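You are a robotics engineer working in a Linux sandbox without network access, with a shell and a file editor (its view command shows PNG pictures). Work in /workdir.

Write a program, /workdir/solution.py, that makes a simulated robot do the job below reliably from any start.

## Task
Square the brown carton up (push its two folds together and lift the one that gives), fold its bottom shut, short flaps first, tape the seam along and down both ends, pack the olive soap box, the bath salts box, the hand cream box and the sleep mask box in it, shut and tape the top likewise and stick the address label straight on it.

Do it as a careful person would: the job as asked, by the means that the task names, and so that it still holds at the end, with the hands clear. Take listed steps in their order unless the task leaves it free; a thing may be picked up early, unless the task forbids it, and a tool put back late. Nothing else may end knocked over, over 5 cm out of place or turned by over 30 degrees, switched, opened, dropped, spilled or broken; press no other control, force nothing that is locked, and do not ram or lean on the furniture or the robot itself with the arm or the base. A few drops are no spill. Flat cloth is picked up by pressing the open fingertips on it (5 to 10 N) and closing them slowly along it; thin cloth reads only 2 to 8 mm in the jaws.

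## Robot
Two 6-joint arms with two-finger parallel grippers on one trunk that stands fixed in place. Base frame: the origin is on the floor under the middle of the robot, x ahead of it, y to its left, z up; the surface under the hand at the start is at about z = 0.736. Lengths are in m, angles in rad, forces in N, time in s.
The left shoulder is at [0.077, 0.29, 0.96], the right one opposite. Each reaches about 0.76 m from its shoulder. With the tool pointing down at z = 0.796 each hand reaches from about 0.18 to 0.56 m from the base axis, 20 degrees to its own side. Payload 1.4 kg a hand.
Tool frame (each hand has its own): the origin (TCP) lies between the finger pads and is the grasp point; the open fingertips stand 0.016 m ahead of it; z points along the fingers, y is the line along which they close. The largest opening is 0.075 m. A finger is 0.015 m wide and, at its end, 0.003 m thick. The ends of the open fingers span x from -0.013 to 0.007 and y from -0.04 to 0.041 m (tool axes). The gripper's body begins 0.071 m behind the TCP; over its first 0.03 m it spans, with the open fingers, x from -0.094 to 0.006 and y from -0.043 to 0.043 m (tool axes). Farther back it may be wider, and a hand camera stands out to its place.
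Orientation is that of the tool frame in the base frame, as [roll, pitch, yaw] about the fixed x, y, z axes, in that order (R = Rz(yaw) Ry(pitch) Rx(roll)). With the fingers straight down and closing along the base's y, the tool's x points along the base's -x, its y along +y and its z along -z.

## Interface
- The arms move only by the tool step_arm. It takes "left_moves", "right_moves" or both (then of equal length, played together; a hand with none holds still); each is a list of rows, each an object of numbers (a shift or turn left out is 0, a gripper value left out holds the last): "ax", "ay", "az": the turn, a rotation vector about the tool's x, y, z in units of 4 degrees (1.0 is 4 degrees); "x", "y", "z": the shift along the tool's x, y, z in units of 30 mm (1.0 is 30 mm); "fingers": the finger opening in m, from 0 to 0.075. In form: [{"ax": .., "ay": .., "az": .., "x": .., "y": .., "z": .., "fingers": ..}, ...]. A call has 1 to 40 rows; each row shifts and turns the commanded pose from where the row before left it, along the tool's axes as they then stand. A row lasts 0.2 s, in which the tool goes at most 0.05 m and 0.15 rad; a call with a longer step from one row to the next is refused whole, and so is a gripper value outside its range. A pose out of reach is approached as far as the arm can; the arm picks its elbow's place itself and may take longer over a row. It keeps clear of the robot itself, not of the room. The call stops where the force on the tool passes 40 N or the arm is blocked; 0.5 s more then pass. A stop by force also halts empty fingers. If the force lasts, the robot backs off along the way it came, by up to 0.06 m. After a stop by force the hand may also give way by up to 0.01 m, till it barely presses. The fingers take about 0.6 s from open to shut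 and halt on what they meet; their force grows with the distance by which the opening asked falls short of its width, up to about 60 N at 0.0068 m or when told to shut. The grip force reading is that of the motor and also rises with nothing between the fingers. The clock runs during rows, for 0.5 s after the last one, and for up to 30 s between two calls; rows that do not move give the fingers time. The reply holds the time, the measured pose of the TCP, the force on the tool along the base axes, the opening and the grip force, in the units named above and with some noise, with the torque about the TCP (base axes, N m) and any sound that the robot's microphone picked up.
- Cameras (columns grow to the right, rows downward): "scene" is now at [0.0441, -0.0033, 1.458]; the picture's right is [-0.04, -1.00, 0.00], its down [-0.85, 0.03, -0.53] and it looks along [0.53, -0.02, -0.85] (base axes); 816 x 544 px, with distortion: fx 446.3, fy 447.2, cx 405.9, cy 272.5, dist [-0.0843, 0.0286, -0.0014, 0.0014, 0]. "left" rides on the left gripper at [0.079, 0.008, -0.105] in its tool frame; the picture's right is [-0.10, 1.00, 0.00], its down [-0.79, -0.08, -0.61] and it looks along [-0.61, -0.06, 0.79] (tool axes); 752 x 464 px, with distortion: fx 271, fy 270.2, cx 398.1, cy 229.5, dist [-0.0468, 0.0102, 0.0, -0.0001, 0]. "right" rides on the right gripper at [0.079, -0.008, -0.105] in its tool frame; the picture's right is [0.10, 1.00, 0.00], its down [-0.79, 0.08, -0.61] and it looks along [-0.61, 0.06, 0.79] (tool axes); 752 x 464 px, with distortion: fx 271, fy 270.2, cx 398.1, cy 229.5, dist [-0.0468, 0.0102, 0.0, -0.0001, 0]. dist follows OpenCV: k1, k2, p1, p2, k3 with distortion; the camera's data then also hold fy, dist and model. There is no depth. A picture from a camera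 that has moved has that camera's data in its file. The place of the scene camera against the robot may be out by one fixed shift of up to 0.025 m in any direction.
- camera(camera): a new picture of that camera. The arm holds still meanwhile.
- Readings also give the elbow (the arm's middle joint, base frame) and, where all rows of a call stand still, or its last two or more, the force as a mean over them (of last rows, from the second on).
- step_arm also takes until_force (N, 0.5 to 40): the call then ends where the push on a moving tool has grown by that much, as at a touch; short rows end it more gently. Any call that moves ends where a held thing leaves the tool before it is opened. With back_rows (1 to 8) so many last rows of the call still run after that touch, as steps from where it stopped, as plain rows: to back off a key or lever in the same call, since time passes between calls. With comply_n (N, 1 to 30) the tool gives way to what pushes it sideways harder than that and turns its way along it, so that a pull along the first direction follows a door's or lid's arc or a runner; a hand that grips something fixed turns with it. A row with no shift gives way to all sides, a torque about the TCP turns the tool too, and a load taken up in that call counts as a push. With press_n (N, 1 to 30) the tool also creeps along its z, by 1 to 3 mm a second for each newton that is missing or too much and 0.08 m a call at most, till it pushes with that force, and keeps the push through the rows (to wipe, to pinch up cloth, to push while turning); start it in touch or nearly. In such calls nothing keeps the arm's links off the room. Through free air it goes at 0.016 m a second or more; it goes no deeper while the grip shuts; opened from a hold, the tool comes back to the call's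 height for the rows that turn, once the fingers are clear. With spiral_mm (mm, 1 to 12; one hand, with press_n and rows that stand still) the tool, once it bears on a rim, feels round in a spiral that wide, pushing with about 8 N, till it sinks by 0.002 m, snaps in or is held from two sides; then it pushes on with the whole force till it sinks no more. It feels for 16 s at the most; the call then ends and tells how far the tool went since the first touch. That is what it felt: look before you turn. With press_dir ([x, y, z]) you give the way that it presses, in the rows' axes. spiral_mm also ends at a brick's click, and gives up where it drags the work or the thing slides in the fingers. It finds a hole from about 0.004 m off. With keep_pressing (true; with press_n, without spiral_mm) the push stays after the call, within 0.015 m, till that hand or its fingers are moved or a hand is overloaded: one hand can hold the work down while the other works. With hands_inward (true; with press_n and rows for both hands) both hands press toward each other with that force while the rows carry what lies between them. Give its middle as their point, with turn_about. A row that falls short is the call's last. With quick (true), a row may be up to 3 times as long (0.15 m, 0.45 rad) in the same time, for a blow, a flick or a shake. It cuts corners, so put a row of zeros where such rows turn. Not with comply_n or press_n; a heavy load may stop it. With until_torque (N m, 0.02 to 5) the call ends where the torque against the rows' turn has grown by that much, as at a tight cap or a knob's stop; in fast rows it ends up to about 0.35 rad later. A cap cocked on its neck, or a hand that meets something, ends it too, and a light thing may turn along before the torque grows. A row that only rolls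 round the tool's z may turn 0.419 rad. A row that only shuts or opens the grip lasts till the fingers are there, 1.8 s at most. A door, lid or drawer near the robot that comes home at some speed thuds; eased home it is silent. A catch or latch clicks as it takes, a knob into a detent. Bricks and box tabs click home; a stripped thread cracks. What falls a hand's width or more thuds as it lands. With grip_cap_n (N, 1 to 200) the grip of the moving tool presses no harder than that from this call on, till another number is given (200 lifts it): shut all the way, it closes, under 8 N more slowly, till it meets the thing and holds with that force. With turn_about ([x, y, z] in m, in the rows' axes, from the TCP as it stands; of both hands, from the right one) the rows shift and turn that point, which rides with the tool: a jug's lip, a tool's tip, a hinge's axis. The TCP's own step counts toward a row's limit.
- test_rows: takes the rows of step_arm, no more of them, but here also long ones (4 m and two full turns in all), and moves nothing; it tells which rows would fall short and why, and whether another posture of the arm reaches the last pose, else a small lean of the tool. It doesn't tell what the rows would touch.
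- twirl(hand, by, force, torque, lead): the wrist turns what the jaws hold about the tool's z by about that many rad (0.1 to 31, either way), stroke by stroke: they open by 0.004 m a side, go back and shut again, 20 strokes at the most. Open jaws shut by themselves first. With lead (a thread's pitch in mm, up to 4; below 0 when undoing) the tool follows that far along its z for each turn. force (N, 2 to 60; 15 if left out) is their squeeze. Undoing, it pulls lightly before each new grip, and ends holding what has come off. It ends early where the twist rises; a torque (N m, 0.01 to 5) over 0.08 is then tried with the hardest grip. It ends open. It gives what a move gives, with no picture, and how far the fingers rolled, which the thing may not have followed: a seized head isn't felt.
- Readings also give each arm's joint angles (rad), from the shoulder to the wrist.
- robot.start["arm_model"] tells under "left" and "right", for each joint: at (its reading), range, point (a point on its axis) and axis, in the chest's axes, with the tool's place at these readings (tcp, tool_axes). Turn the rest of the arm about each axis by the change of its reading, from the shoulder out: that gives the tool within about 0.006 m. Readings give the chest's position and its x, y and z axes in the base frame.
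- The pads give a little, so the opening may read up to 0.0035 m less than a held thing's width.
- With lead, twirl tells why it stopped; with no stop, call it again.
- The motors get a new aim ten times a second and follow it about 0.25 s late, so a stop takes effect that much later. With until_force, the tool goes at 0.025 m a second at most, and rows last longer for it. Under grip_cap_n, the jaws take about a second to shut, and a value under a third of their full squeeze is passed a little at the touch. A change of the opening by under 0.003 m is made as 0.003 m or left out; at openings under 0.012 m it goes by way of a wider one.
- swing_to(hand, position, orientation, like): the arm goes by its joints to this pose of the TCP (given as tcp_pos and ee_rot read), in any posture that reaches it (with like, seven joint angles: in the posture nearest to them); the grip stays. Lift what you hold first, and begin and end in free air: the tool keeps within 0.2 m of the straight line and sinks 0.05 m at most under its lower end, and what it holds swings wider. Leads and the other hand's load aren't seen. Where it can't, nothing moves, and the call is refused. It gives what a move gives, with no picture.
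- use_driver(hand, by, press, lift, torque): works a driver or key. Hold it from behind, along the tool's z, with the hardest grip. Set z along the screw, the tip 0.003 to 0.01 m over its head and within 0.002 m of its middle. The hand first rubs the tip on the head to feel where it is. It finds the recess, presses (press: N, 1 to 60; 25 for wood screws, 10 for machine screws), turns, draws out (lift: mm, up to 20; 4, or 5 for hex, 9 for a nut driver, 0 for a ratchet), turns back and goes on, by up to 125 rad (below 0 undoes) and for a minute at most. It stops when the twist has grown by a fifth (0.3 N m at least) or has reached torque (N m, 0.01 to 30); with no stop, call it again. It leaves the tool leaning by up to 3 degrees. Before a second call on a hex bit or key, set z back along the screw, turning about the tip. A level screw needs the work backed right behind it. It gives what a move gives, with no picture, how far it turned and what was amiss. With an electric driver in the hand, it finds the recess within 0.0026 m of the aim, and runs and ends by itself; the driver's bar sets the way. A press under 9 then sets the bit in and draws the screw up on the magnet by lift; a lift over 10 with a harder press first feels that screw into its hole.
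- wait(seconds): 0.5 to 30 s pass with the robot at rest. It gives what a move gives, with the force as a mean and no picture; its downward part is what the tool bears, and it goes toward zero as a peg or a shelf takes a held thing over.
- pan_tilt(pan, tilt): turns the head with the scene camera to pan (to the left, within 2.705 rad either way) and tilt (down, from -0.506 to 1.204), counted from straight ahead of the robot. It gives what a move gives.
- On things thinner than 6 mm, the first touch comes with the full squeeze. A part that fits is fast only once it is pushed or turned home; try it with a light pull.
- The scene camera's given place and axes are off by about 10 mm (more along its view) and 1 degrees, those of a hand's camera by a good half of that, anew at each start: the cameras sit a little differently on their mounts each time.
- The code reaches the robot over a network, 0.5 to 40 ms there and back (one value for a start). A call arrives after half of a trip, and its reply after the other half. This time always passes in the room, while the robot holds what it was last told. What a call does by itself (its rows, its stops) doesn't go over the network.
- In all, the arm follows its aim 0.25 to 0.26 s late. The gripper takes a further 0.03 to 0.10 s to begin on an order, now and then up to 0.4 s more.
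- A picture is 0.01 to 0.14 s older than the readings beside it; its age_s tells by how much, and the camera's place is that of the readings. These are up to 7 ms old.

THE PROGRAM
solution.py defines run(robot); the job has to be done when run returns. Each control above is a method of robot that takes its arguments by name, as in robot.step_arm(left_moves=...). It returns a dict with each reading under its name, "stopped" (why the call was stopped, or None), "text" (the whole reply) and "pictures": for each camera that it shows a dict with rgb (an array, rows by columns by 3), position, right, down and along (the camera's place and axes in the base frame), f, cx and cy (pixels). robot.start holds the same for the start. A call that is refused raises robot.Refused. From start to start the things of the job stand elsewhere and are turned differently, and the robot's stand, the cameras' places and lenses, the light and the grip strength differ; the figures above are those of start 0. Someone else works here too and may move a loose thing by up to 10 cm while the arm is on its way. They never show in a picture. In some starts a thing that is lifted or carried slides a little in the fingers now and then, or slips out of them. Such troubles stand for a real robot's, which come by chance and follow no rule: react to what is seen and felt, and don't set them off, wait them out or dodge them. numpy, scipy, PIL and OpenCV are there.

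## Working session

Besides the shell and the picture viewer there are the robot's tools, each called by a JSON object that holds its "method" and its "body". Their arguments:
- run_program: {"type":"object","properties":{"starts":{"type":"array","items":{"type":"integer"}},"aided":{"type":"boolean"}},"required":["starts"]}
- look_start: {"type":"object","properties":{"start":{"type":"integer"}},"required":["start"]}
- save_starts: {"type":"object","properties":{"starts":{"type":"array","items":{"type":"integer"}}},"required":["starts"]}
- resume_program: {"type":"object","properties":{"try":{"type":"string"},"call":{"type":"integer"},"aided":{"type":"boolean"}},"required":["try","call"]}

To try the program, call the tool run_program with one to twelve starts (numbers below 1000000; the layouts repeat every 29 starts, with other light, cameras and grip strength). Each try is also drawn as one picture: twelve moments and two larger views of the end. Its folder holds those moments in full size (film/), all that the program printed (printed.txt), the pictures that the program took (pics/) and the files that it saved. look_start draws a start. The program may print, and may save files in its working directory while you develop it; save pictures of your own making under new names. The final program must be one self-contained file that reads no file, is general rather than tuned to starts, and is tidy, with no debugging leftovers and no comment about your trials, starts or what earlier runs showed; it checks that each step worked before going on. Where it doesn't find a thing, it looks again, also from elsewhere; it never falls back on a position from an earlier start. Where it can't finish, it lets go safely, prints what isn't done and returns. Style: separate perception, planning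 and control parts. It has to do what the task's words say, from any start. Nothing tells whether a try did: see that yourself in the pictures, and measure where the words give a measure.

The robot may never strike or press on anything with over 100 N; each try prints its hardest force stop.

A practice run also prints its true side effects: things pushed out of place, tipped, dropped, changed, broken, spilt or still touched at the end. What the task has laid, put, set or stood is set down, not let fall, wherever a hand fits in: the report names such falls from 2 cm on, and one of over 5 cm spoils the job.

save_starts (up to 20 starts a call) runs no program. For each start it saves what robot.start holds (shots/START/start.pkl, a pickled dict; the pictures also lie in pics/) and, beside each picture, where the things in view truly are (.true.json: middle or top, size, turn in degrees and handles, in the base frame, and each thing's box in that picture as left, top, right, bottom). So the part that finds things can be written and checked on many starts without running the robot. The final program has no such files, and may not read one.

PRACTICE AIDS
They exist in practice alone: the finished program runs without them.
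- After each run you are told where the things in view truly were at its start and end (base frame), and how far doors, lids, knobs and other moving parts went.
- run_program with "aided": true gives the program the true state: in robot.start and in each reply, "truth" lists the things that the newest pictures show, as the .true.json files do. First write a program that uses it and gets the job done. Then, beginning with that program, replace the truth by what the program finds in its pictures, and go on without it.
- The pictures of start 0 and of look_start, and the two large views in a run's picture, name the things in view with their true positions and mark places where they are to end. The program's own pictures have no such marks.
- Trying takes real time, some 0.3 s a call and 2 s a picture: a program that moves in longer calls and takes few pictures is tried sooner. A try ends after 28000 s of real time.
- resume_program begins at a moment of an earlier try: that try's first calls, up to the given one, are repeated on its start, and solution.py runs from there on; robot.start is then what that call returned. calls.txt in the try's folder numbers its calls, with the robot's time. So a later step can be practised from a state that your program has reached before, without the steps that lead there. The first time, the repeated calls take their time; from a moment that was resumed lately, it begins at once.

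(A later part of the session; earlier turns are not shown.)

```bash
cd /workdir && sed -n 1,420p src/60_moves.py
```

```text
# ======================================================================================
# Planning: the manoeuvres
# ======================================================================================
# In this part the angles of hands, flaps and the gun are in degrees, and forces in N.

FLAT_BALLS = filling(FLAT_HALF + 0.002, 0.025)
CARTON_BALLS, HANGING_BALLS = filling((0.122, 0.092, 0.0), 0.03), filling((0.15, 0.085, LONG_HINGE + FLAP), 0.03)
SKEWED_BALLS = filling((0.158, 0.092, 0.0), 0.03)
FEET = CORNERS[::2] * (0.1, 0.07, 0.0)


def slanting(frame, along, across=0.0, roll=0.0):
    """The tool rotation that points down, leaning toward a frame's x and y; unrolled, it closes along that y."""
    return frame[1] @ rot_x(rad(across)) @ tool(0, along, roll)


def touching(frame, point, R, force=(0.0, 0.0, 0.0), at=TIP):
    """The tool pose that brings the fingertips to a point of a frame, and pushes with a force in its axes."""
    return pushing(holding(place(frame, point), R, at), frame[1] @ force)


def spot(do, height, *yaws):
    """A level pose between the arms, for the carton."""
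    return vec(do.choose(0.3, 0.42, 0.62), do.choose(-0.32, -0.16, 0.0), height), rot_z(rad(do.choose(*yaws)))


def load_of(grip, balls, weight, centre=(0.0, 0.0, 0.0), point=None):
    """The load of a hand whose pose is `grip` in the frame of the thing that it holds."""
    return Load(np.column_stack([local(grip, balls[:, :3]), balls[:, 3]]), weight, local(grip, centre), TIP if point is None else local(grip, point))


def slide(do, box, way, points, look, force=4):
    """Slide a box through some poses under closed fingertips, which press on these points of its top, given as shares of its size."""
    pose, points = box[0], {hand: vec(*point, 1.0) * box[1] for hand, point in points.items()}
    R = {hand: tool(do.choose(-110, -15 - 45 * SIDE[hand], 80), do.choose(0, 20, 55), do.choose(-90, 0, 90)) for hand in points}

    def tips(pose, lift, force, before=None):
        do.among([(pose, box[1])])
        drag = {hand: 0.4 * level(place(pose, points[hand]) - place(before, points[hand]) + 1e-6) if before else 0 * UP for hand in points}
        return {hand: pushing(touching(pose, points[hand] + lift * UP, R[hand]), force * (drag[hand] - UP)) for hand in points}

    do.mind(*(0.05 * (R[hand][2, 0] + 0.4 * abs(R[hand][2, 1]) + 0.25) for hand in points))   # the tips' camera side is slippery
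    do.travel(0.0, **tips(pose, 0.025, 0))
    look()
    for share in (0, 1):
        do.move(0.012, **tips(pose, 0, share * force))
    for before, pose in zip([pose] + way, way):
        do.move(0.012, **tips(before, 0, force, blend(before, pose, -0.1)))
        do.move(0.012, **tips(pose, 0, force, before))
    for lift in (0, 0.03):
        do.move(0.012, **tips(pose, lift, 0))


def slide_carton(do, carton, box, way):
    points = {hand: (-SIDE[hand] * do.choose(0.2, 0.65, 0.85), do.choose(-0.7, 0.0, 0.7)) for hand in HANDS}
    slide(do, box, way, points, partial(do.see, "carton", carton))


# ---- Squaring the carton up

def shift_flat(do, carton, following):
    """Slide the flat carton to where a manoeuvre can follow."""
    flat = flat_of(carton)
    goal = spot(do, flat[0][2], -120, -90, -60)
    bulge = vec(do.choose(-0.1, 0.0, 0.1), do.choose(-0.1, 0.0, 0.1), 0.0)
    way = [shifted(blend(flat, goal, t)[:2], 4 * t * (1 - t) * bulge) for t in np.linspace(0, 1, 6)[1:]]
    for pose in way:
        do.fit_in(pose, FLAT_BALLS, FEET * 0.6)
    slide_carton(do, carton, (flat, FLAT_HALF * (1, 1, 1.6)), way)
    do.ahead(following, carton.moved(flat, goal))
    return carton.moved(flat, goal)


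def open_up(do, carton, depths, forces):
    """Push the flat carton's folds together and lift the right one until the walls stand; gives it as it then lies.

    It gives only if the fingertips meet its folds just under their seams, by `depths`. So the hands lean, and each rests its
    idle finger on something: the right one on the carton, which tips its left fold up, and the left one on the table."""
    flat, across = flat_of(carton), {"left": do.choose(-8, 0, 28), "right": do.choose(-8, 0, 18)}
    heights = {"left": 0.0091 - depths["left"] - 0.008 * rad(abs(across["left"])),
               "right": 0.0048 + depths["right"] + 0.004 * rad(abs(across["right"]))}     # tip over tip
    leans = {"left": [do.choose(28, 32, 36)] * 2, "right": [19, do.choose(19, 21, 30)]}
    opening = {hand: heights[hand] / np.sin(rad(leans[hand][0])) / np.cos(rad(across[hand])) for hand in HANDS}
    offset, raised = dict.fromkeys(HANDS, np.zeros(3)), 0.0106 - depths["left"]

    def tip(hand, x, z=raised, force=(0, 0, 0), angle=0.0):
        R = slanting(flat, SIDE[hand] * np.interp(angle, (0, 7), leans[hand]), across[hand], -90)
        return shifted(touching(flat, (x, 0.0, z), R, force, TIP - opening[hand] / 2 * Y), offset[hand])

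    def lift(angle, radius, force):
        x, _, z = vec((LONG - SHORT) / 2, 0.0, BOARD) + rot_y(-rad(angle)) @ (radius, 0.0, -0.008 * angle / 88)
        push = -force * unit((x + FLAT_HALF[0], 0.0, z - raised))
        do.among(lying(flat, rad(angle)).panels()[LEFT::4] if angle > 70 else [])
        do.move(0.008, left=tip("left", -0.192, force=(-push[0], 0, -2.5 - force / 15)), right=tip("right", x, z, push, angle))
        return x, z

    def slack():
        lags = do.see("lags", dict.fromkeys(HANDS, np.zeros(3)))
        return (lags["right"] - lags["left"]) @ flat[1][:, 0]

    do.among([(above(flat, BOARD), vec(*FLAT_HALF[:2], BOARD))])
    do.fit_in(flat, np.zeros((1, 4)), [(-0.23, -0.02, 0.0), (0.19, -0.02, 0.0)])
    do.travel(opening["left"], left=tip("left", -0.2, 0.05))
    do.travel(opening["right"] + 0.012, right=tip("right", 0.19, 0.04))
    flat = flat_of(do.see("carton", carton))
    do.move(0.015, settle=HANDS, left=tip("left", -0.2, 0.03), right=tip("right", 0.19, 0.02))
    do.move(0.006, left=tip("left", -0.2, force=(0, 0, -3)), right=tip("right", 0.19, BOARD, (0, 0, -3.5)))
    do.grip(right=opening["right"])
    offset = do.see("lags", offset)
    offset = {**offset, "right": offset["right"] + flat[1][:, 0] * ((offset["left"] - offset["right"]) @ flat[1][:, 0])}
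    flat = shifted(flat, -0.008 * flat[1][:, 0])
    do.move(0.004, left=tip("left", -0.192, force=(0, 0, -3)), right=tip("right", 0.189, BOARD, (-2, 0, -3)))
    do.move(0.004, left=tip("left", -0.192, force=(1, 0, -4)), right=tip("right", 0.189, BOARD, (-5.5, 0, -3.5)))
    do.move(0.004, left=tip("left", -0.192, force=(10, 0, -4)), right=tip("right", 0.19, BOARD, (-10, 0, -4.5)))
    lift(3, SHORT, 10)
    lift(7, SHORT, 10)
    before = slack()
    for force in forces:
        for stage in ((9, SHORT, force), (15, SHORT, force), (28, SHORT, 10)):
            lift(*stage)
        if slack() < before + 0.005:
            break
        lift(9, SHORT, 10)
    else:
        lift(2, SHORT, 10)
        do.move(0.008, left=[tip("left", -0.192), tip("left", -0.21, 0.045)], right=[tip("right", 0.19, BOARD), tip("right", 0.2, 0.04)])
        return lying(flat, carton.angle)
    for stage in ((40, 0.159, 4), (60, 0.158, 3), (75, 0.15, 2), (90, 0.148, 1.5)):
        x, z = lift(*stage)
    do.among([])
    do.move(0.012, right=[tip("right", x + 0.02, z + 0.02, angle=90), tip("right", x + 0.125, z + 0.02, angle=90)])
    do.move(0.02, left=[tip("left", -0.205, 0.02, angle=90), tip("left", -0.215, 0.1, angle=90)])
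    carton = lying(flat, rad(26))
    do.ahead(lift_and_shear, carton, {hand: flap_grip(do, hand) for hand in HANDS})
    return carton


def flap_grip(do, hand):
    """A hand's pose in the frame of the short flap that it holds by the free edge."""
    along = do.choose(-0.045, -0.03, 0.03) if hand == "left" else do.choose(-0.035, 0.0, 0.03)
    return vec(along, 0.0, FLAP - 0.022), tool(0, do.choose(-30, 0, 30), 180 * (hand == "left"))


def lift_and_shear(do, carton, grips):
    """Lift the lying carton by its short flaps, and shear it past square so that it will stay nearly square."""
    own = grips["left"][0], rot_x(rad(do.choose(64, 73, 78)) - carton.angle) @ grips["left"][1]
    outward = carton.pose[1][:, 2]
    do.among(carton.panels())
    do.travel(0.05, left=shifted(compose(carton.flap(LEFT), own), 0.025 * outward + 0.005 * UP))
    carton = do.see("carton", carton)
    first = compose(carton.flap(LEFT), own)
    do.among(carton.panels(but=[LEFT]))
    do.move(0.015, settle=["left"], left=first)
    do.grip(left=0.028)
    do.among([])
    do.move(0.01, {"left": 0.0}, left=shifted(first, 0.04 * UP - 0.005 * outward))
    do.take("left", BOARD, Load(weight=0.5))

    middle = vec(do.choose(0.4, 0.46, 0.52), do.choose(-0.12, 0.0, 0.08), carton.wall(NEAR)[0][2] + do.choose(0.24, 0.27, 0.34))
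    aloft = middle, rot_z(rad(do.choose(-20, 0, 20))) @ rot_y(-rad(do.choose(40, 55, 65))) @ rot_z(-SQUARE)
    held = Carton(aloft, rad(do.choose(38, 50, 65))).flap(LEFT)
    hanging = Carton(aloft, rad(62)).folded([LEFT], -17)
    lifted = compose(above(first, 0.22), invert(grips["left"]))
    for t in (0.6, 1.0):
        hanging = hanging.moved(hanging.flap(LEFT), blend(lifted, held, t))
        do.fit_in(hanging.pose, HANGING_BALLS)
    do.move(0.02, settle=["left"], left=[above(first, 0.22), compose(held, grips["left"])])
    hanging = do.see("hanging", hanging)

    second = compose(hanging.flap(RIGHT), grips["right"])
    do.among(hanging.panels())
    do.travel(0.06, right=backed(second, 0.055))
    do.move(0.015, settle=["right"], right=second)
    do.take("right", BOARD)
    do.among([])
    for angle, hold in ((70, 0), (100, 0), (134, 10), (82, 0)):
        carton = Carton(aloft, rad(angle))
        do.move(0.015, hold=hold, **{hand: compose(carton.flap(END_WALL[hand]), grips[hand]) for hand in HANDS})
    return carton


def stand_up(do, carton):
    """Square the lying carton up in the air, and stand it on its lower flaps."""
    grips, height = {hand: flap_grip(do, hand) for hand in HANDS}, carton.wall(NEAR)[0][2] - BOARD / 2
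    aloft = lift_and_shear(do, carton, grips)
    carton = Carton(spot(do, height + LONG_HINGE + FLAP, -105, -82, -60), rad(67))
    do.fit_in(carton.pose, SKEWED_BALLS, FEET)
    do.fit_in(blend(aloft.pose, above(carton.pose, 0.07), 0.6), HANGING_BALLS)
    carried, down = (compose(carton.flap(RIGHT, UPPER, rad(angle)), grips["right"]) for angle in (-12, -4))
    do.bear("right", Load(weight=0.5, source=down))
    do.release("left", 0.04)
    do.move(0.02, left=backed(compose(aloft.flap(LEFT), grips["left"]), 0.06))
    do.among(aloft.panels())
    do.rest("left")
    do.among([])
    do.move(0.02, settle=["right"], right=[above(carried, 0.07), above(carried, 0.025)])
    do.move(0.008, right=[carried, pushing(down, -1.5 * UP)])
    do.release("right", 0.03)
    do.move(0.02, right=backed(down, 0.06))
    do.ahead(tuck, carton, DEEPEST)
    return carton


# ---- Folding

DEEPEST = 135       # a flap that is bent in so far stays nearly level


def on_flap(carton, hand, angle, along, R, force, at=TIP, radius=0.055):
    """The pose in which a hand pushes its short flap shut with its fingertips. The crease gets softer as it bends."""
    force *= np.interp(angle, (60, 110), (1, 0.8))
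    return touching(carton.flap(END_WALL[hand], UPPER, rad(angle)), (along, -BOARD / 2, radius), R, force * Y, at)


def bearing(pose, other):
    """A hand's pose in which it holds the carton against the push of the other one."""
    return pushing(pose, -push_of(other) * (1, 1, 0))


def tuck(do, carton, deepest):
    """Turn the carton square by its short flaps, and bend the left one in between the long ones, which keeps it so.

    While that flap is upright, the left hand has it in its grip; then it opens, and pushes on with its outer finger."""
    grip = vec(do.choose(-0.03, 0.0, 0.02), 0.0, FLAP - 0.022), tool(0, do.choose(-30, 0, 35))
    along, across, share = do.choose(0.0, 0.015, 0.035), (do.choose(-10, 15, 35), do.choose(0, 20, 40)), do.choose(0.0, 0.5, 1.0)
    upright = carton.flaps[UPPER, LEFT] < rad(20)

    def hands(carton, bend=0, force=0.0):
        first = deg(carton.flaps[UPPER, LEFT])
        first, bend = (first, bend) if upright else (0, max(bend, first - 15, 13))
        opening = BOARD if bend <= 12 else 0.036
        R = carton.wall(LEFT)[1] @ rot_x(rad(np.interp(bend, (0, 12, 60), (-first, -first - 12, 24))))
        R = R @ tool(0, -np.interp(bend, (12, 110), across), 180)
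        left = on_flap(carton, "left", first + bend, along, R, force, TIP + opening / 2 * Y)
        return {"left": left, "right": bearing(compose(carton.flap(RIGHT), grip), left)}

    def ways(stages):
        return {hand: [stage[hand] for stage in stages] for hand in HANDS}

    do.among(carton.panels())
    do.travel(0.04, **{hand: backed(hands(carton)[hand], 0.055) for hand in reversed(HANDS)})
    carton = do.see("carton", carton)
    do.among(carton.panels(but=ENDS))
    do.move(0.015, **hands(carton))
    for hand in HANDS if upright else ["right"]:
        do.take(hand, BOARD)
    turns = [Carton(compose(carton.pose, (np.zeros(3), rot_z(share * (carton.angle - angle)))), angle, carton.flaps)
             for angle in np.linspace(carton.angle, rad(91), 3)[1:]]
    carton = Carton(turns[-1].pose, SQUARE, carton.flaps)
    do.fit_in(carton.pose, CARTON_BALLS, FEET)
    do.among([])
    do.move(0.01, **ways([hands(one) for one in turns]))
    do.among(carton.panels(but=ENDS))
    last = min(deepest, 120) - upright * deg(carton.flaps[UPPER, LEFT])
    do.move(0.008, **hands(carton, 12, 2.5))
    do.move(0.012, {"left": 0.036}, **hands(carton, 20, 4))
    do.move(0.008, hold=5, **ways([hands(carton, bend, 4.8) for bend in np.linspace(36, last, 5)]))
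    do.move(0.015, **ways([hands(carton, bend) for bend in (last - 25, 70, 40)]))
    do.release("right", 0.03)
    do.move(0.02, **{hand: backed(pose, 0.055) for hand, pose in hands(carton, 40).items()})
    do.ahead(fold_flaps, carton.folded([LEFT], 70), DEEPEST)
    return carton.folded([LEFT], 70)


def long_flap_grip(carton, hand, tilt, angle, force=0.0):
    """The pose in which a hand holds its long flap by the corner at its own end of the carton."""
    grip = vec(-0.1, 0.0, 0.07), tool(0, 90 - tilt, 90 - 90 * SIDE[hand])
    return pushing(compose(carton.flap(SIDE_WALL[hand], UPPER, rad(angle)), grip), -force * UP)


def fold_flaps(do, carton, deepest):
    """Fold the right flap and then the long ones. The left hand ends holding the near flap, which stands half open."""
    tilt = {"left": do.choose(10, 25, 45), "right": do.choose(25, 45, 65)}
    first, held = deg(carton.flaps[UPPER]), {}     # a hand that holds the carton goes by how it was seen before the grip

    def grip(hand, angle=None, force=0.0):
        return long_flap_grip(held.get(hand, carton), hand, tilt[hand], deg(carton.flaps[UPPER, SIDE_WALL[hand]]) if angle is None else angle, force)

    def approach(hand, twist):
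        R = grip(hand, deg(carton.flaps[UPPER, SIDE_WALL[hand]]) + twist)[1]
        do.among(carton.panels())
        do.travel(0.04, **{hand: (backed(grip(hand), 0.05)[0], R)})
        return R

    def seize(hand, R):
        do.among(carton.panels(but=ENDS + (SIDE_WALL[hand],)))
        do.move(0.015, **{hand: (grip(hand)[0], R)})
        do.take(hand, BOARD)

    def bend(hand):
        do.move(0.02, **{hand: [grip(hand, angle, 2) for angle in np.linspace(first[SIDE_WALL[hand]] + 10, 45, 3)]})

    R = approach("left", do.choose(-5, 0, 5))
    carton = do.see("carton", carton)
    seize("left", R)
    if first[RIGHT] < 60:
        leans, across, along = (do.choose(43, 50, 60), do.choose(28, 35, 55)), do.choose(-15, 0, 30), do.choose(-0.03, -0.02, 0.02)

        def tip(angle, force):
            """The tips aim farther out where they would slide toward the hinge."""
            R = slanting(carton.pose, -np.interp(angle, (30, 80), leans), across, 180)
            return on_flap(carton, "right", angle, along, R, force, radius=np.interp(angle, (0, 45, 100), (0.058, 0.069, 0.056)))

        do.among(carton.panels(but=[NEAR]))
        do.travel(0.0, right=tip(first[RIGHT] - 22, 0))
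        do.among(carton.panels(but=ENDS + (NEAR,)))
        for tips in ([tip(first[RIGHT], 0), tip(first[RIGHT] + 20, 4.8), tip(first[RIGHT] + 42, 4.8)],
                     [tip(angle, 4.8) for angle in np.linspace(first[RIGHT] + 55, deepest, 4)]):
            do.move(0.01, hold=len(tips), right=tips, left=[bearing(grip("left", -3), pose) for pose in tips])
        do.move(0.02, right=[tip(angle, 0) for angle in np.linspace(deepest - 15, 40, 4)], left=grip("left"))
        carton = carton.folded([RIGHT], 78)
    if first[NEAR] < 25:
        press = partial(touching, R=slanting(carton.pose, -do.choose(22, 30, 38), do.choose(-10, 0, 25)))
        do.among(carton.panels())
        do.travel(0.0, right=press(carton.pose, (-0.05, 0.03, SHORT_HINGE + 0.05)))
        do.among(carton.panels(but=ENDS + (NEAR,)))
        do.move(0.012, right=press(carton.pose, (-0.05, 0.03, SHORT_HINGE - 0.02), force=-3 * UP))
        bend("left")
        do.move(0.02, right=press(carton.pose, (-0.02, 0.035, SHORT_HINGE + 0.1)))
    carton = carton.folded([NEAR], 45)
    R = approach("right", do.choose(0, 15, 25))
    held["left"], carton = carton, do.see("carton", carton)
    seize("right", R)
    bend("right")
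    do.among([])
    do.move(0.02, hold=8, **{hand: [grip(hand, angle, 3) for angle in (62, 80)] for hand in HANDS})
    do.move(0.02, **{hand: [grip(hand, angle) for angle in (62, 42)] for hand in HANDS})
    do.release("right", 0.03)
    do.move(0.02, right=backed(grip("right", 42), 0.06))
    return held["left"].folded(SIDES, 42), tilt["left"]


def draw(do, carton, hand, grip, following, *yaws):
    """Draw the carton by a flap, which a hand holds in the pose grip(carton), to where a manoeuvre can follow."""
    do.among([])
    goal = spot(do, carton.pose[0][2], *yaws)
    way = [carton.at(blend(carton.pose, goal, t)[:2]) for t in np.linspace(0, 1, 4)]
    for carton in way[1:]:
        do.fit_in(carton.pose, CARTON_BALLS if carton.angle > rad(84) else SKEWED_BALLS, FEET)
    do.move(0.015, **{hand: [above(grip(one), 0.004) for one in way] + [grip(carton)]})
    do.release(hand, 0.03)
    do.move(0.02, **{hand: backed(grip(carton), 0.05)})
    do.ahead(following, carton)
    return carton


def fold(do, carton, deepest):
    carton, tilt = fold_flaps(do, carton, deepest)
    do.among(carton.panels())
    do.rest("right")
    return draw(do, carton, "left", lambda carton: long_flap_grip(carton, "left", tilt, 42),
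                lambda do, carton: run_tape(do, carton, taping_grip(do)), -80, -55, -30)


def crease(do, carton):
    """Press both long flaps right down with the fingertips, so that they spring back less."""
    R = {hand: slanting(carton.pose, SIDE[hand] * do.choose(5, 30, 60), do.choose(-15, 5, 30), 90 - 90 * SIDE[hand] + do.choose(-60, 0, 60)) for hand in HANDS}

    def tips(angle, force):
        do.among(carton.folded(SIDES, max(angle, 30)).panels())
        return {hand: touching(carton.flap(SIDE_WALL[hand], UPPER, rad(angle)), (-0.045, -BOARD / 2, 0.06), R[hand], force * Y) for hand in HANDS}

    do.travel(0.0, **tips(8, 0))
    carton = do.see("carton", carton)
    for angle, force in ((30, 0), (50, 3), (70, 4), (90, 6), (90, 6), (65, 0), (40, 0), (15, 0)):
        do.move(0.01, **tips(angle, force))
    return carton.folded(SIDES, 43)


# ---- Taping

def gun_load(grip, point=None):
    return load_of(grip, GUN_BALLS, GUN_WEIGHT, GUN_CENTRE, point)


def take_gun(do, gun, grip, around=(), most=200):
    do.among(within_frame(gun, GUN_BOXES) + list(around))
    do.travel(0.06, right=above(compose(gun, grip), 0.07))
    gun = do.see("gun", gun)
    do.among(within_frame(gun, GUN_BOXES) + list(around))
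    do.move(0.015, settle=["right"], right=[above(compose(gun, grip), height) for height in (0.06, 0.0)])
    do.take("right", 2 * HANDLE[1][1], gun_load(grip), most)
    do.among(around)
    return gun


def lay_gun(do, gun, grip, around=()):
    do.move(0.012, right=[compose(gun, grip), pushing(compose(gun, grip), -2 * UP)])
    do.release("right", 0.035)
    do.among(within_frame(gun, GUN_BOXES) + list(around))
    do.move(0.025, right=above(compose(gun, grip), 0.07))


def carrying_grip(do, gun, yaw):
    """The right hand's pose on the gun as it lies. At a yaw of 0 its camera is over the handle, at 180 over the roll."""
    grip = vec(do.choose(-0.09, -0.07, -0.06), HANDLE[0][0][1], -0.003), tool(yaw, do.choose(-30, 0, 30) if yaw else do.choose(-5, 5, 45))
    return grip if gun[1][2, 2] > 0 else compose(ABOUT_HANDLE, grip)


def gun_spot(do, gun, side):
    """A free place for the gun to lie on one of its sides."""
    pose = vec(do.choose(0.3, 0.46, 0.62), do.choose(-0.68, -0.52, -0.25), gun[0][2]), rot_z(rad(do.choose(-140, 45, 110))) @ side
    do.fit_in(pose, GUN_BALLS, GUN_FEET)
    return pose


def move_gun(do, gun, yaw, goal):
    """Lay the gun in another pose near by."""
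    grip = carrying_grip(do, gun, yaw)
    gun, lift = take_gun(do, gun, grip), do.choose(0.01, 0.015, 0.1)
    do.move(0.012, right=[above(compose(blend(gun, goal, t), grip), lift) for t in (0.0, 0.5, 1.0)])
    lay_gun(do, goal, grip)
    return goal


def shift_gun(do, gun, yaw, following):
    """Lay the gun where a manoeuvre can follow."""
    goal = move_gun(do, gun, yaw, gun_spot(do, gun, rot_z(-heading(gun[1][:, 0])) @ gun[1]))
```

```bash
cd /workdir && sed -n 420,822p src/60_moves.py
```

```text
    goal = move_gun(do, gun, yaw, gun_spot(do, gun, rot_z(-heading(gun[1][:, 0])) @ gun[1]))
    do.ahead(following, goal)
    return goal


def draw_gun(do, gun, yaw):
    """Slide the gun by its roll to where it can be taken."""
    shift = vec(do.choose(-0.2, -0.08, 0.1), do.choose(-0.12, 0.08, 0.2), 0.0)
    way = [shifted(gun, t * shift) for t in (0.0, 0.3, 0.65, 1.0)]
    rolls = [(place(pose, ROLL), rot_z(heading(gun[1][:, 0]))) for pose in way]
    do.fit_in(way[-1], GUN_BALLS, GUN_FEET)
    slide(do, (rolls[0], GUN_BOXES[1][1]), rolls[1:], {"right": (-0.25, 0.0)}, partial(do.see, "gun", gun), 9)
    do.ahead(take_gun, way[-1], carrying_grip(do, gun, yaw))
    return way[-1]


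def right_gun(do, gun, yaw):
    """Turn the gun over from its hub onto its plate.

    Its nose stays on the table while it swivels in a light grip into line with the fingers, and again after the wrist has rolled it."""
    pitch, point, nose = do.choose(25, 40, 55), HANDLE[0][0] - 0.015 * X, vec(0.15, 0.0, -0.025)
    first, last = ((point, tool(0, do.choose(0, 25, 45), roll)) for roll in (yaw, yaw + 180))
    in_line, goal = (point, tool(0, 90, yaw + 180)), gun_spot(do, gun, np.eye(3))

    def swivelling(gun, lying, raised):
        return [compose(gun, swung(blend(lying, raised, t), nose, t * rad(pitch) * Y)) for t in np.linspace(0.2, 1, 5)]

    gun = take_gun(do, gun, compose(ABOUT_HANDLE, first), most=10)
    rising, sinking = swivelling(compose(gun, ABOUT_HANDLE), first, compose(ABOUT_HANDLE, in_line)), swivelling(goal, last, in_line)[::-1]
    do.bear("right", Load(weight=GUN_WEIGHT / 2))
    do.move(0.012, right=rising)
    do.take("right", 2 * HANDLE[1][1], gun_load(in_line))
    do.move(0.012, right=above(rising[-1], 0.06))
    do.travel(right=above(sinking[0], 0.06))
    do.move(0.012, right=sinking[0])
    do.take("right", 2 * HANDLE[1][1], Load(weight=GUN_WEIGHT / 2), 10)
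    do.move(0.012, right=sinking[1:])
    lay_gun(do, goal, last)
    return goal


def taping_grip(do):
    """The right hand's pose on the gun for taping; the wrist reaches it only if the gun lies well turned to the left."""
    return vec(-0.06, HANDLE[0][0][1], -0.003), tool(180, do.choose(-15, 0, 8))


def tape(do, carton, gun):
    grip = taping_grip(do)
    gun = take_gun(do, gun, grip, carton.panels())
    do.move(0.025, right=above(compose(gun, grip), 0.08))
    carton, grip = run_tape(do, carton, grip)
    do.bear("right", gun_load(grip))
    do.travel(right=above(compose(gun, grip), 0.05))
    lay_gun(do, gun, grip, carton.panels())
    return carton


def run_tape(do, carton, grip):
    """Press the long flaps shut and tape up the right end, along the seam and down the left end, where the blade cuts."""
    wall, top, felt = END + 0.0125, TOP + 0.0125, 0.0

    def roller(x, z, elevation, force=(0.0, 0.0, 0.0)):
        pose = holding((x + felt, 0.0, z), rot_y(rad(elevation)) @ rot_x(SQUARE), ROLLER)
        return pushing(compose(compose(carton.pose, pose), grip), carton.pose[1] @ force)

    def roll(*where, **left):
        do.move(0.008, steer=["right"], right=roller(*where), **left)

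    rising, falling = do.choose(100, 108, 114), do.choose(34, 40, 43)
    do.among(carton.panels())
    do.bear("right", gun_load(grip, ROLLER))
    do.travel(right=roller(wall + 0.035, 0.01, rising))
    grip = do.see("gun_grip", grip)
    do.bear("right", gun_load(grip, ROLLER))

    press = partial(touching, carton.pose, R=slanting(carton.pose, do.choose(35, 45, 60)))
    do.travel(OPEN, left=press((-0.075, 0.0, TOP + 0.08)))
    do.see("carton", carton)
    do.among(carton.panels(but=ENDS + SIDES))
    shut = carton.shut(UPPER)
    do.move(0.012, left=press((-0.075, 0.0, TOP + (0.0 if shut else 0.04)), force=(0, 0, 0 if shut else -5)))
    do.move(0.012, {"left": 0.035}, within=0.02, left=press((-0.075, 0.0, TOP), force=(0, 0, -12)))
    carton = do.see("carton", carton.folded(ENDS + SIDES, 90))
    do.among(carton.panels())

    do.move(0.015, settle=["right"], right=roller(wall + 0.012, -0.003, rising))
    roll(wall, -0.003, rising, -5 * X, left=press((-0.075, 0.0, TOP), force=(3, 0, -12)))
    roll(wall, 0.022, rising, -5 * X)
    felt = np.clip(do.see("lags", {"right": np.zeros(3)})["right"] @ carton.pose[1][:, 0] + 0.001, -0.015, 0.015)
    roll(wall, 0.042, rising, -4 * X)
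    roll(wall, top + 0.004, 104, left=press((-0.075, 0.0, TOP), force=(0, 0, -12)))
    for x in (0.1, 0.097):
        roll(x, top + 0.004, 100)
    roll(0.097, top, 98, -7 * UP)
    roll(0.06, top, 90, -7 * UP)

    do.move(0.025, left=press((-0.115, 0.0, TOP + 0.05)))
    R = carton.pose[1] @ tool(do.choose(-90, -35, 20), do.choose(20, 50, 62), do.choose(-100, -25, 50))
    steady = partial(touching, carton.pose, (do.choose(-0.09, -0.06, 0.05), do.choose(0.05, 0.06, 0.066), TOP), R)
    do.travel(0.0, left=above(backed(steady(), 0.03), 0.01))
    for x in (0.02, -0.03, -0.07):
        roll(x, top, 80 + 200 * x, -7 * UP)
    do.move(0.012, left=[steady(), steady((0, 0, -12))])
    roll(-0.102, top, 62, -6 * UP)
    roll(-0.104, top + 0.002, 62)
    roll(-wall - 0.006, top + 0.002, 55)
    roll(-wall - 0.006, 0.04, falling)
    for z, elevation in ((0.04, falling), (0.018, falling), (-0.003, falling), (-0.003, 52), (-0.003, 58)):
        roll(-wall, z, elevation, 4.5 * X, left=steady((-3, 0, -12)))
    roll(-wall - 0.03, -0.003, 56, left=steady((0, 0, -10)))
    do.move(0.02, left=[steady(), above(backed(steady(), 0.03), 0.01)])
    do.rest("left")
    return carton, grip


# ---- Turning the carton over, and moving it

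LAYING_LIFTS, RIGHTING_LIFTS = (0.15, 0.165, 0.135, 0.096), (0.11, 0.127, 0.103, 0.0765)


def roll_over(do, carton, height, lifts):
    """Pinch the carton's end walls between the closed fingertips, and roll it a quarter turn away from the robot at these heights.

    The pinch is on the robot's side of its centre of weight, so that it can slip only the way it is to go."""
    R = {hand: rot_x(rad(do.choose(35, 65, 95))) @ tool(0, SIDE[hand] * do.choose(35, 50, 66), do.choose(-105, -90, -75)) for hand in HANDS}

    def tips(pose, gap, force, down=0.0):
        return {hand: touching(pose, -SIDE[hand] * (END + gap) * X, pose[1] @ R[hand], SIDE[hand] * force * X - down * pose[1][2]) for hand in HANDS}

    start = compose((place(carton.pose, -0.012 * UP), rot_z(heading(carton.pose[1][:, 0]))), (-0.012 * Y, np.eye(3)))
    goal = spot(do, height, -115, -88, -60)
    way = [compose(blend((vec(*start[0][:2], height), start[1]), goal, t), (lift * UP, rot_x(-rad(angle))))
           for t, angle, lift in zip((0.4, 1, 1, 1), (10, 45, 80, 88), lifts)]
    do.among(carton.panels())
    do.travel(0.0, **tips(start, 0.025, 0))
    do.see("carton", carton)
    do.move(0.01, **tips(start, 0, 0))
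    do.move(0.01, **tips(start, 0, 11))
    do.among([])
    for pose in way[:-1]:
        do.move(0.015, **tips(pose, 0, 11, -0.5))
    for gap, force, down in ((0, 11, 1.5), (0, 0, 0), (0.025, 0, 0)):
        do.move(0.01, **tips(way[-1], gap, force, down))
    carton = carton.moved(start, compose(goal, (lifts[-1] * UP, rot_x(-SQUARE))))
    do.fit_in(above(goal, 0.03), CARTON_BALLS, FEET)
    do.fit_in((place(carton.pose, -0.045 * UP), goal[1]), CARTON_BALLS, [(0.0, 0.05, 0.0)])
    return carton


def lay_down(do, carton, height):
    carton = roll_over(do, carton, height, LAYING_LIFTS)
    do.ahead(roll_over, carton, height, RIGHTING_LIFTS)
    return carton


def set_upright(do, carton, height, following):
    carton = roll_over(do, carton, height, RIGHTING_LIFTS).inverted()
    do.ahead(following, carton)
    return carton


def shift_shut(do, carton, following):
    """Slide the carton, whose upper end is shut, to where a manoeuvre can follow."""
    goal = spot(do, carton.pose[0][2], -115, -80, -35)
    way = [blend(carton.pose, goal, t)[:2] for t in (1 / 3, 2 / 3, 1)]
    for pose in way:
        do.fit_in(pose, CARTON_BALLS, FEET)
    slide_carton(do, carton, (carton.pose, vec(END, SHORT / 2 + BOARD, TOP)), way)
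    do.ahead(following, carton.at(goal))
    return carton.at(goal)


def shift_open(do, carton, following, wall):
    """Take the open carton by the flap of a wall, and draw it to where a manoeuvre can follow."""
    hand = "left" if wall in (LEFT, NEAR) else "right"
    own = vec(do.choose(-0.42, -0.1, 0.3) * (LONG, SHORT)[wall % 2], 0.0, FLAP - 0.018), tool(0, do.choose(-35, 15, 75), 180 * (wall >= FAR))

    def grip(carton):
        return compose(carton.flap(wall), own)

    do.among(carton.panels())
    do.travel(0.04, **{hand: backed(grip(carton), 0.06)})
    carton = do.see("carton", carton)
    do.among(carton.panels())
    do.move(0.015, **{hand: grip(carton)})
    do.take(hand, BOARD)
    return draw(do, carton, hand, grip, following, -115, -80, -30)


def shifts(carton, following):
    """The manoeuvres that move the carton, as it now is, to where another can follow."""
    if not carton.stands():
        ways = [shift_flat] if carton.angle < rad(17) else []
    elif carton.shut(UPPER):
        ways = [shift_shut]
    else:
        ways = [partial(shift_open, wall=wall) for wall in range(4) if carton.flaps[UPPER, wall] < rad(62 if wall in SIDES else 30)]
    return [partial(way, carton=carton, following=following) for way in ways]


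# ---- Packing

GENTLE = 14


def box_grip(do, half, *leans):
    """A hand's pose on one of the goods, which it holds across its width."""
    return holding((do.choose(-1, 0, 1) * (half[0] - 0.016), 0.0, max(half[2] - 0.024, 0.006 - half[2])), tool(0, do.choose(*leans)))


def pick_box(do, hand, name, box, grip, around):
    """Take one of the goods. The fingers may come at it askew and nudge its neighbours, and draw it out sideways."""
    (pose, half), opening = box, min(2 * box[1][1] + 0.024, OPEN)
    askew = compose((do.choose(-0.5, 0.0, 0.5) * (opening / 2 - half[1]) * Y, rot_x(rad(do.choose(-12, 0, 12)))), grip)
    aside = vec(do.choose(-0.05, 0.0, 0.05), do.choose(-0.05, 0.0, 0.05), 0.0)

    def at(shift, height):
        return compose(pose, shifted(askew, shift + height * UP))

    do.among([box] + around)
    do.travel(opening, **{hand: at(aside * X, 0.06)})
    pose = do.see("box", pose, name, half, hand)
    do.among([(pose, half)] + around)
    do.mind(2 * box_gaps(stacked(around), place(at(0, 0), TIP + np.outer((-1, 1), opening / 2 * Y))).min() - 0.006)
    do.move(0.02, settle=[hand], **{hand: at(0.8 * aside * X, 0.04)})
    do.move(0.012, **{hand: at(0, 0)})
    do.take(hand, 2 * half[1], load_of(grip, filling(half, 0.012), 1.0), GENTLE)
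    do.among(around)
    do.move(0.02, **{hand: [at(0.8 * aside, 0.018), at(aside, 0.05)]})


def put_box(do, hand, box, grip, entry, around, look=None):
    """Bring a box down from a height to its place, or to that which a look then gives. It may come down on an edge, and rock flat."""
    tilt, shift = rad(do.choose(-26, 0, 26)), vec(do.choose(-0.04, 0.0, 0.04), do.choose(-0.04, 0.0, 0.04), entry)
    sway = rad([do.choose(-25, 0, 25), do.choose(-25, 0, 25), 0.0])

    def way_to(goal):
        point, R = compose(goal, compose(((0.003 + abs(tilt) * box[1][1]) * UP, rot_x(tilt)), grip))
        return [(point + shift * (t * t, t * t, t), turn(t * t * sway) @ R) for t in (1.0, 0.75, 0.5, 0.3, 0.15, 0.0)]

    do.among(around)
    do.travel(**{hand: way_to(box[0])[0]})
    way = way_to(look() if look else box[0])
    try:
        do.move(0.015, settle=[hand], within=0.018, **{hand: way[:3]})
        do.move(0.01, steer=[hand], **{hand: way[3:]})
        do.move(0.01, **{hand: pushing(way[-1], -1.5 * UP)})
        do.release(hand, 0.009)
    finally:
        do.withdraw(hand, way[-2::-1])
        do.among(around)


def put_in(do, hand, half, grip, carton, packed, loose=()):
    """Set a box down in the next quarter of the carton; it and those packed before are given in the carton's frame.

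    The far row goes close to its wall, and gives way up to that when the fingers bring the near row."""
    end = -np.sign(packed[-1][0][0][0]) if len(packed) % 2 else SIDE[hand]
    x = half[0] + do.choose(0.003, 0.008, 0.015)
    y = SHORT / 2 - half[1] - do.choose(0.007, 0.009, 0.012) if len(packed) < 2 else do.choose(-0.04, -0.025, -0.005)
    box = (vec(end * x, y, half[2] - SHORT_HINGE + BOARD / 2), rot_z(np.pi * (end > 0))), half
    do.mind(1.0, *(box_gaps(stacked([other]), corners((box[0], half + 0.002 * Y))).min() for other in packed))

    def look():
        """From here on the hand keeps within the walls, which the fingers may brush, and within the flaps."""
        seen = do.see("carton", carton)
        do.among([(compose(pose, (-(0.03 + BOARD * (index < 4)) * Y, np.eye(3))), size + 0.03 * Y) for index, (pose, size) in enumerate(seen.panels()[:8])]
                 + within_frame(seen.pose, [(shifted(pose, 0.008 * Y * (pose[0][1] > 0)), size) for pose, size in packed]))
        return compose(seen.pose, box[0])

    put_box(do, hand, within_frame(carton.pose, [box])[0], grip, 0.19, carton.panels() + list(loose), look)
    return box


def try_packing(do, carton, halves, hand, packed=()):
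    """A rehearsal of packing boxes of these half sizes. The right hand needs room beside the carton, where it is handed them."""
    do.mind(-0.1 * (carton.pose[0][1] + 0.16) if hand == "right" else 1.0)
    for half in halves:
        do.take(hand, 2 * half[1])
        packed = [*packed, put_in(do, hand, half, box_grip(do, half, -30, -10, 20), carton, packed)]


def pack(do, carton, hand, name, box, packed, loose):
    grip = box_grip(do, box[1], -30, -10, 20)
    pick_box(do, hand, name, box, grip, carton.panels() + loose)
    return put_in(do, hand, box[1], grip, carton, packed, loose)


def move_box(do, hand, name, box, goal, around):
    grip = box_grip(do, box[1], -40, 0, 45)
    pick_box(do, hand, name, box, grip, around)
    put_box(do, hand, (goal, box[1]), grip, 0.06, around)
    return goal


def draw_box(do, hand, name, box):
    """Slide one of the goods out of a tight spot, to where it can be taken."""
    shift = vec(do.choose(-0.2, -0.06, 0.1), do.choose(-0.12, 0.0, 0.12), 0.0)
    way = [shifted(box[0], t * shift) for t in (0.3, 0.65, 1.0)]
    for pose in way:
        do.fit_in(pose, filling(box[1] - 0.008, 0.008), CORNERS[::2] * box[1])
    slide(do, box, way, {hand: (0.0, 0.0)}, partial(do.see, "box", box[0], name, box[1], hand, True))
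    do.ahead(lambda do: pick_box(do, hand, name, (way[-1], box[1]), box_grip(do, box[1], -40, 0, 45), TRUNK))
    return way[-1]


# ---- Labelling

LABEL_SPOT = vec(0.0, -0.037, TOP), np.eye(3)
DROOP, EYE = 13, vec(0.045, 0.0, 1.46)        # how far the held label sags, and about where the scene camera is
LABEL_LOAD = Load(np.array([(0.0, 0.0, 0.075, 0.05)]))


def pinch(label, hold, x, z, pitch):
    """The left hand's pose at the label's free end; `hold` is its turn and its offset across the label."""
    return compose(label, holding((x, hold[1], z), tool(hold[0], pitch, 90)))


def take_label(do, carton, label):
    """Peel the label off its feeder by its free end; gives the hold on it."""
    hold, pitch = (do.choose(-25, 0, 25), do.choose(-0.015, 0.0, 0.015)), do.choose(52, 65, 75)
    do.mind(0.25 * (box_gaps(stacked([carton.bounds()]), place(label, [(-0.13, -0.03, 0.0)])).min() - 0.05))
    do.among(carton.panels() + within_frame(label, [FEEDER]))
    do.travel(0.036, left=pinch(label, hold, -0.075, 0.002, pitch))
    at = partial(pinch, do.see("label", label), hold, pitch=pitch)
    do.move(0.012, settle=["left"], left=[at(-0.07, -0.003), at(-0.039, -0.003)])
    do.take("left", 0.0, most=30)
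    do.move(0.008, left=[at(-0.044, 0.017), at(-0.059, 0.057)])
    do.move(0.015, left=at(-0.099, 0.137))
    do.bear("left", LABEL_LOAD)
    hold = 0.78 * hold[0], hold[1]    # as it comes off, the label swings toward the line of the fingers
    do.ahead(lay_label, carton, hold)
    return hold


def show_label(do, carton, hold):
    """Show the label to the scene camera, in front of the carton; gives the hold that is seen."""
    top = place(carton.pose, (do.choose(-0.05, 0.0, 0.05), 0.0, TOP))
    R = rot_z(heading(top - EYE)) @ rot_y(-np.arccos(unit(EYE - top)[2]))
    label = top + do.choose(0.15, 0.25, 0.4) * (EYE - top), R @ rot_z(rad(do.choose(-110, -70, -30))) @ rot_y(rad(do.choose(0, 10, 35)))
    grip = pinch(label, hold, -0.039, 0.0, 90 + DROOP)
    do.among(carton.panels())
    do.bear("left", LABEL_LOAD)
    do.travel(left=grip)
    tip, R = compose(invert(do.see("held_label", label)), (place(grip, TIP), grip[1]))
    return deg(heading(R[:, 2])), tip[1]


def dabbing(do):
    """The right hand's rotation for dabbing, in the label's axes."""
    return tool(do.choose(-22, 0, 22), -do.choose(5, 25, 45), 180)


def dabs(label, R, *places):
    """The right hand's poses as it dabs the label down at some places along it."""
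    return [touching(label, (x, 0.0, z), label[1] @ R, -force * UP) for x in places for z, force in ((0.014, 0), (0, 0), (0, 7), (0.014, 0))]


def lay_label(do, carton, hold):
    """Lay the label on the near half of the top and dab its far end down."""
    pitch, R = do.choose(52, 60, 66), dabbing(do)

    def goal():
        return compose(carton.pose, LABEL_SPOT)

    def at(*points):
        return [pinch(goal(), hold, x, z, pitch) for x, z in points]

    do.among(carton.panels())
    do.bear("left", LABEL_LOAD)
    do.travel(0.045, right=above(dabs(goal(), R, 0.12)[0], 0.035))
    do.travel(left=at((-0.013, 0.11))[0])
    carton = do.see("carton", carton)
    do.bear("left", Load())
    do.move(0.01, left=at((-0.013, 0.062), (-0.029, 0.04), (-0.038, 0.012)))
    do.move(0.015, right=dabs(goal(), R, 0.04, 0.015)[:-1])
    do.release("left", 0.014)
    do.move(0.01, left=at((-0.075, 0.018), (-0.13, 0.06)))
    do.move(0.015, right=above(dabs(goal(), R, 0.015)[0], 0.03))


def smooth_label(do, carton, label):
    way = dabs(label, dabbing(do), 0.045, 0.022, 0.0, -0.022, -0.045)
    do.among(carton.panels())
    do.travel(0.045, right=above(way[0], 0.02))
    do.see("carton", carton)
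    do.move(0.015, right=way + [above(way[-1], 0.02)])


# ---- Getting clear after a trouble

def back_off(do, hand, pose, work):
    """Lift a hand from where it is."""
    back = backed(pose, do.choose(0.0, 0.04, 0.06))
    do.among(work)
    do.move(0.015, **{hand: [back, above(back, do.choose(0.0, 0.05, 0.06))]})


def put_back(do, hand, pose, work):
    """Bring a hand's load back to where it was taken."""
    do.among(work)
    do.travel(**{hand: shifted(pose, vec(do.choose(-0.04, 0.0, 0.04), do.choose(-0.04, 0.0, 0.04), do.choose(0.02, 0.06, 0.07)))})
    do.move(0.012, **{hand: above(pose, 0.002)})
```

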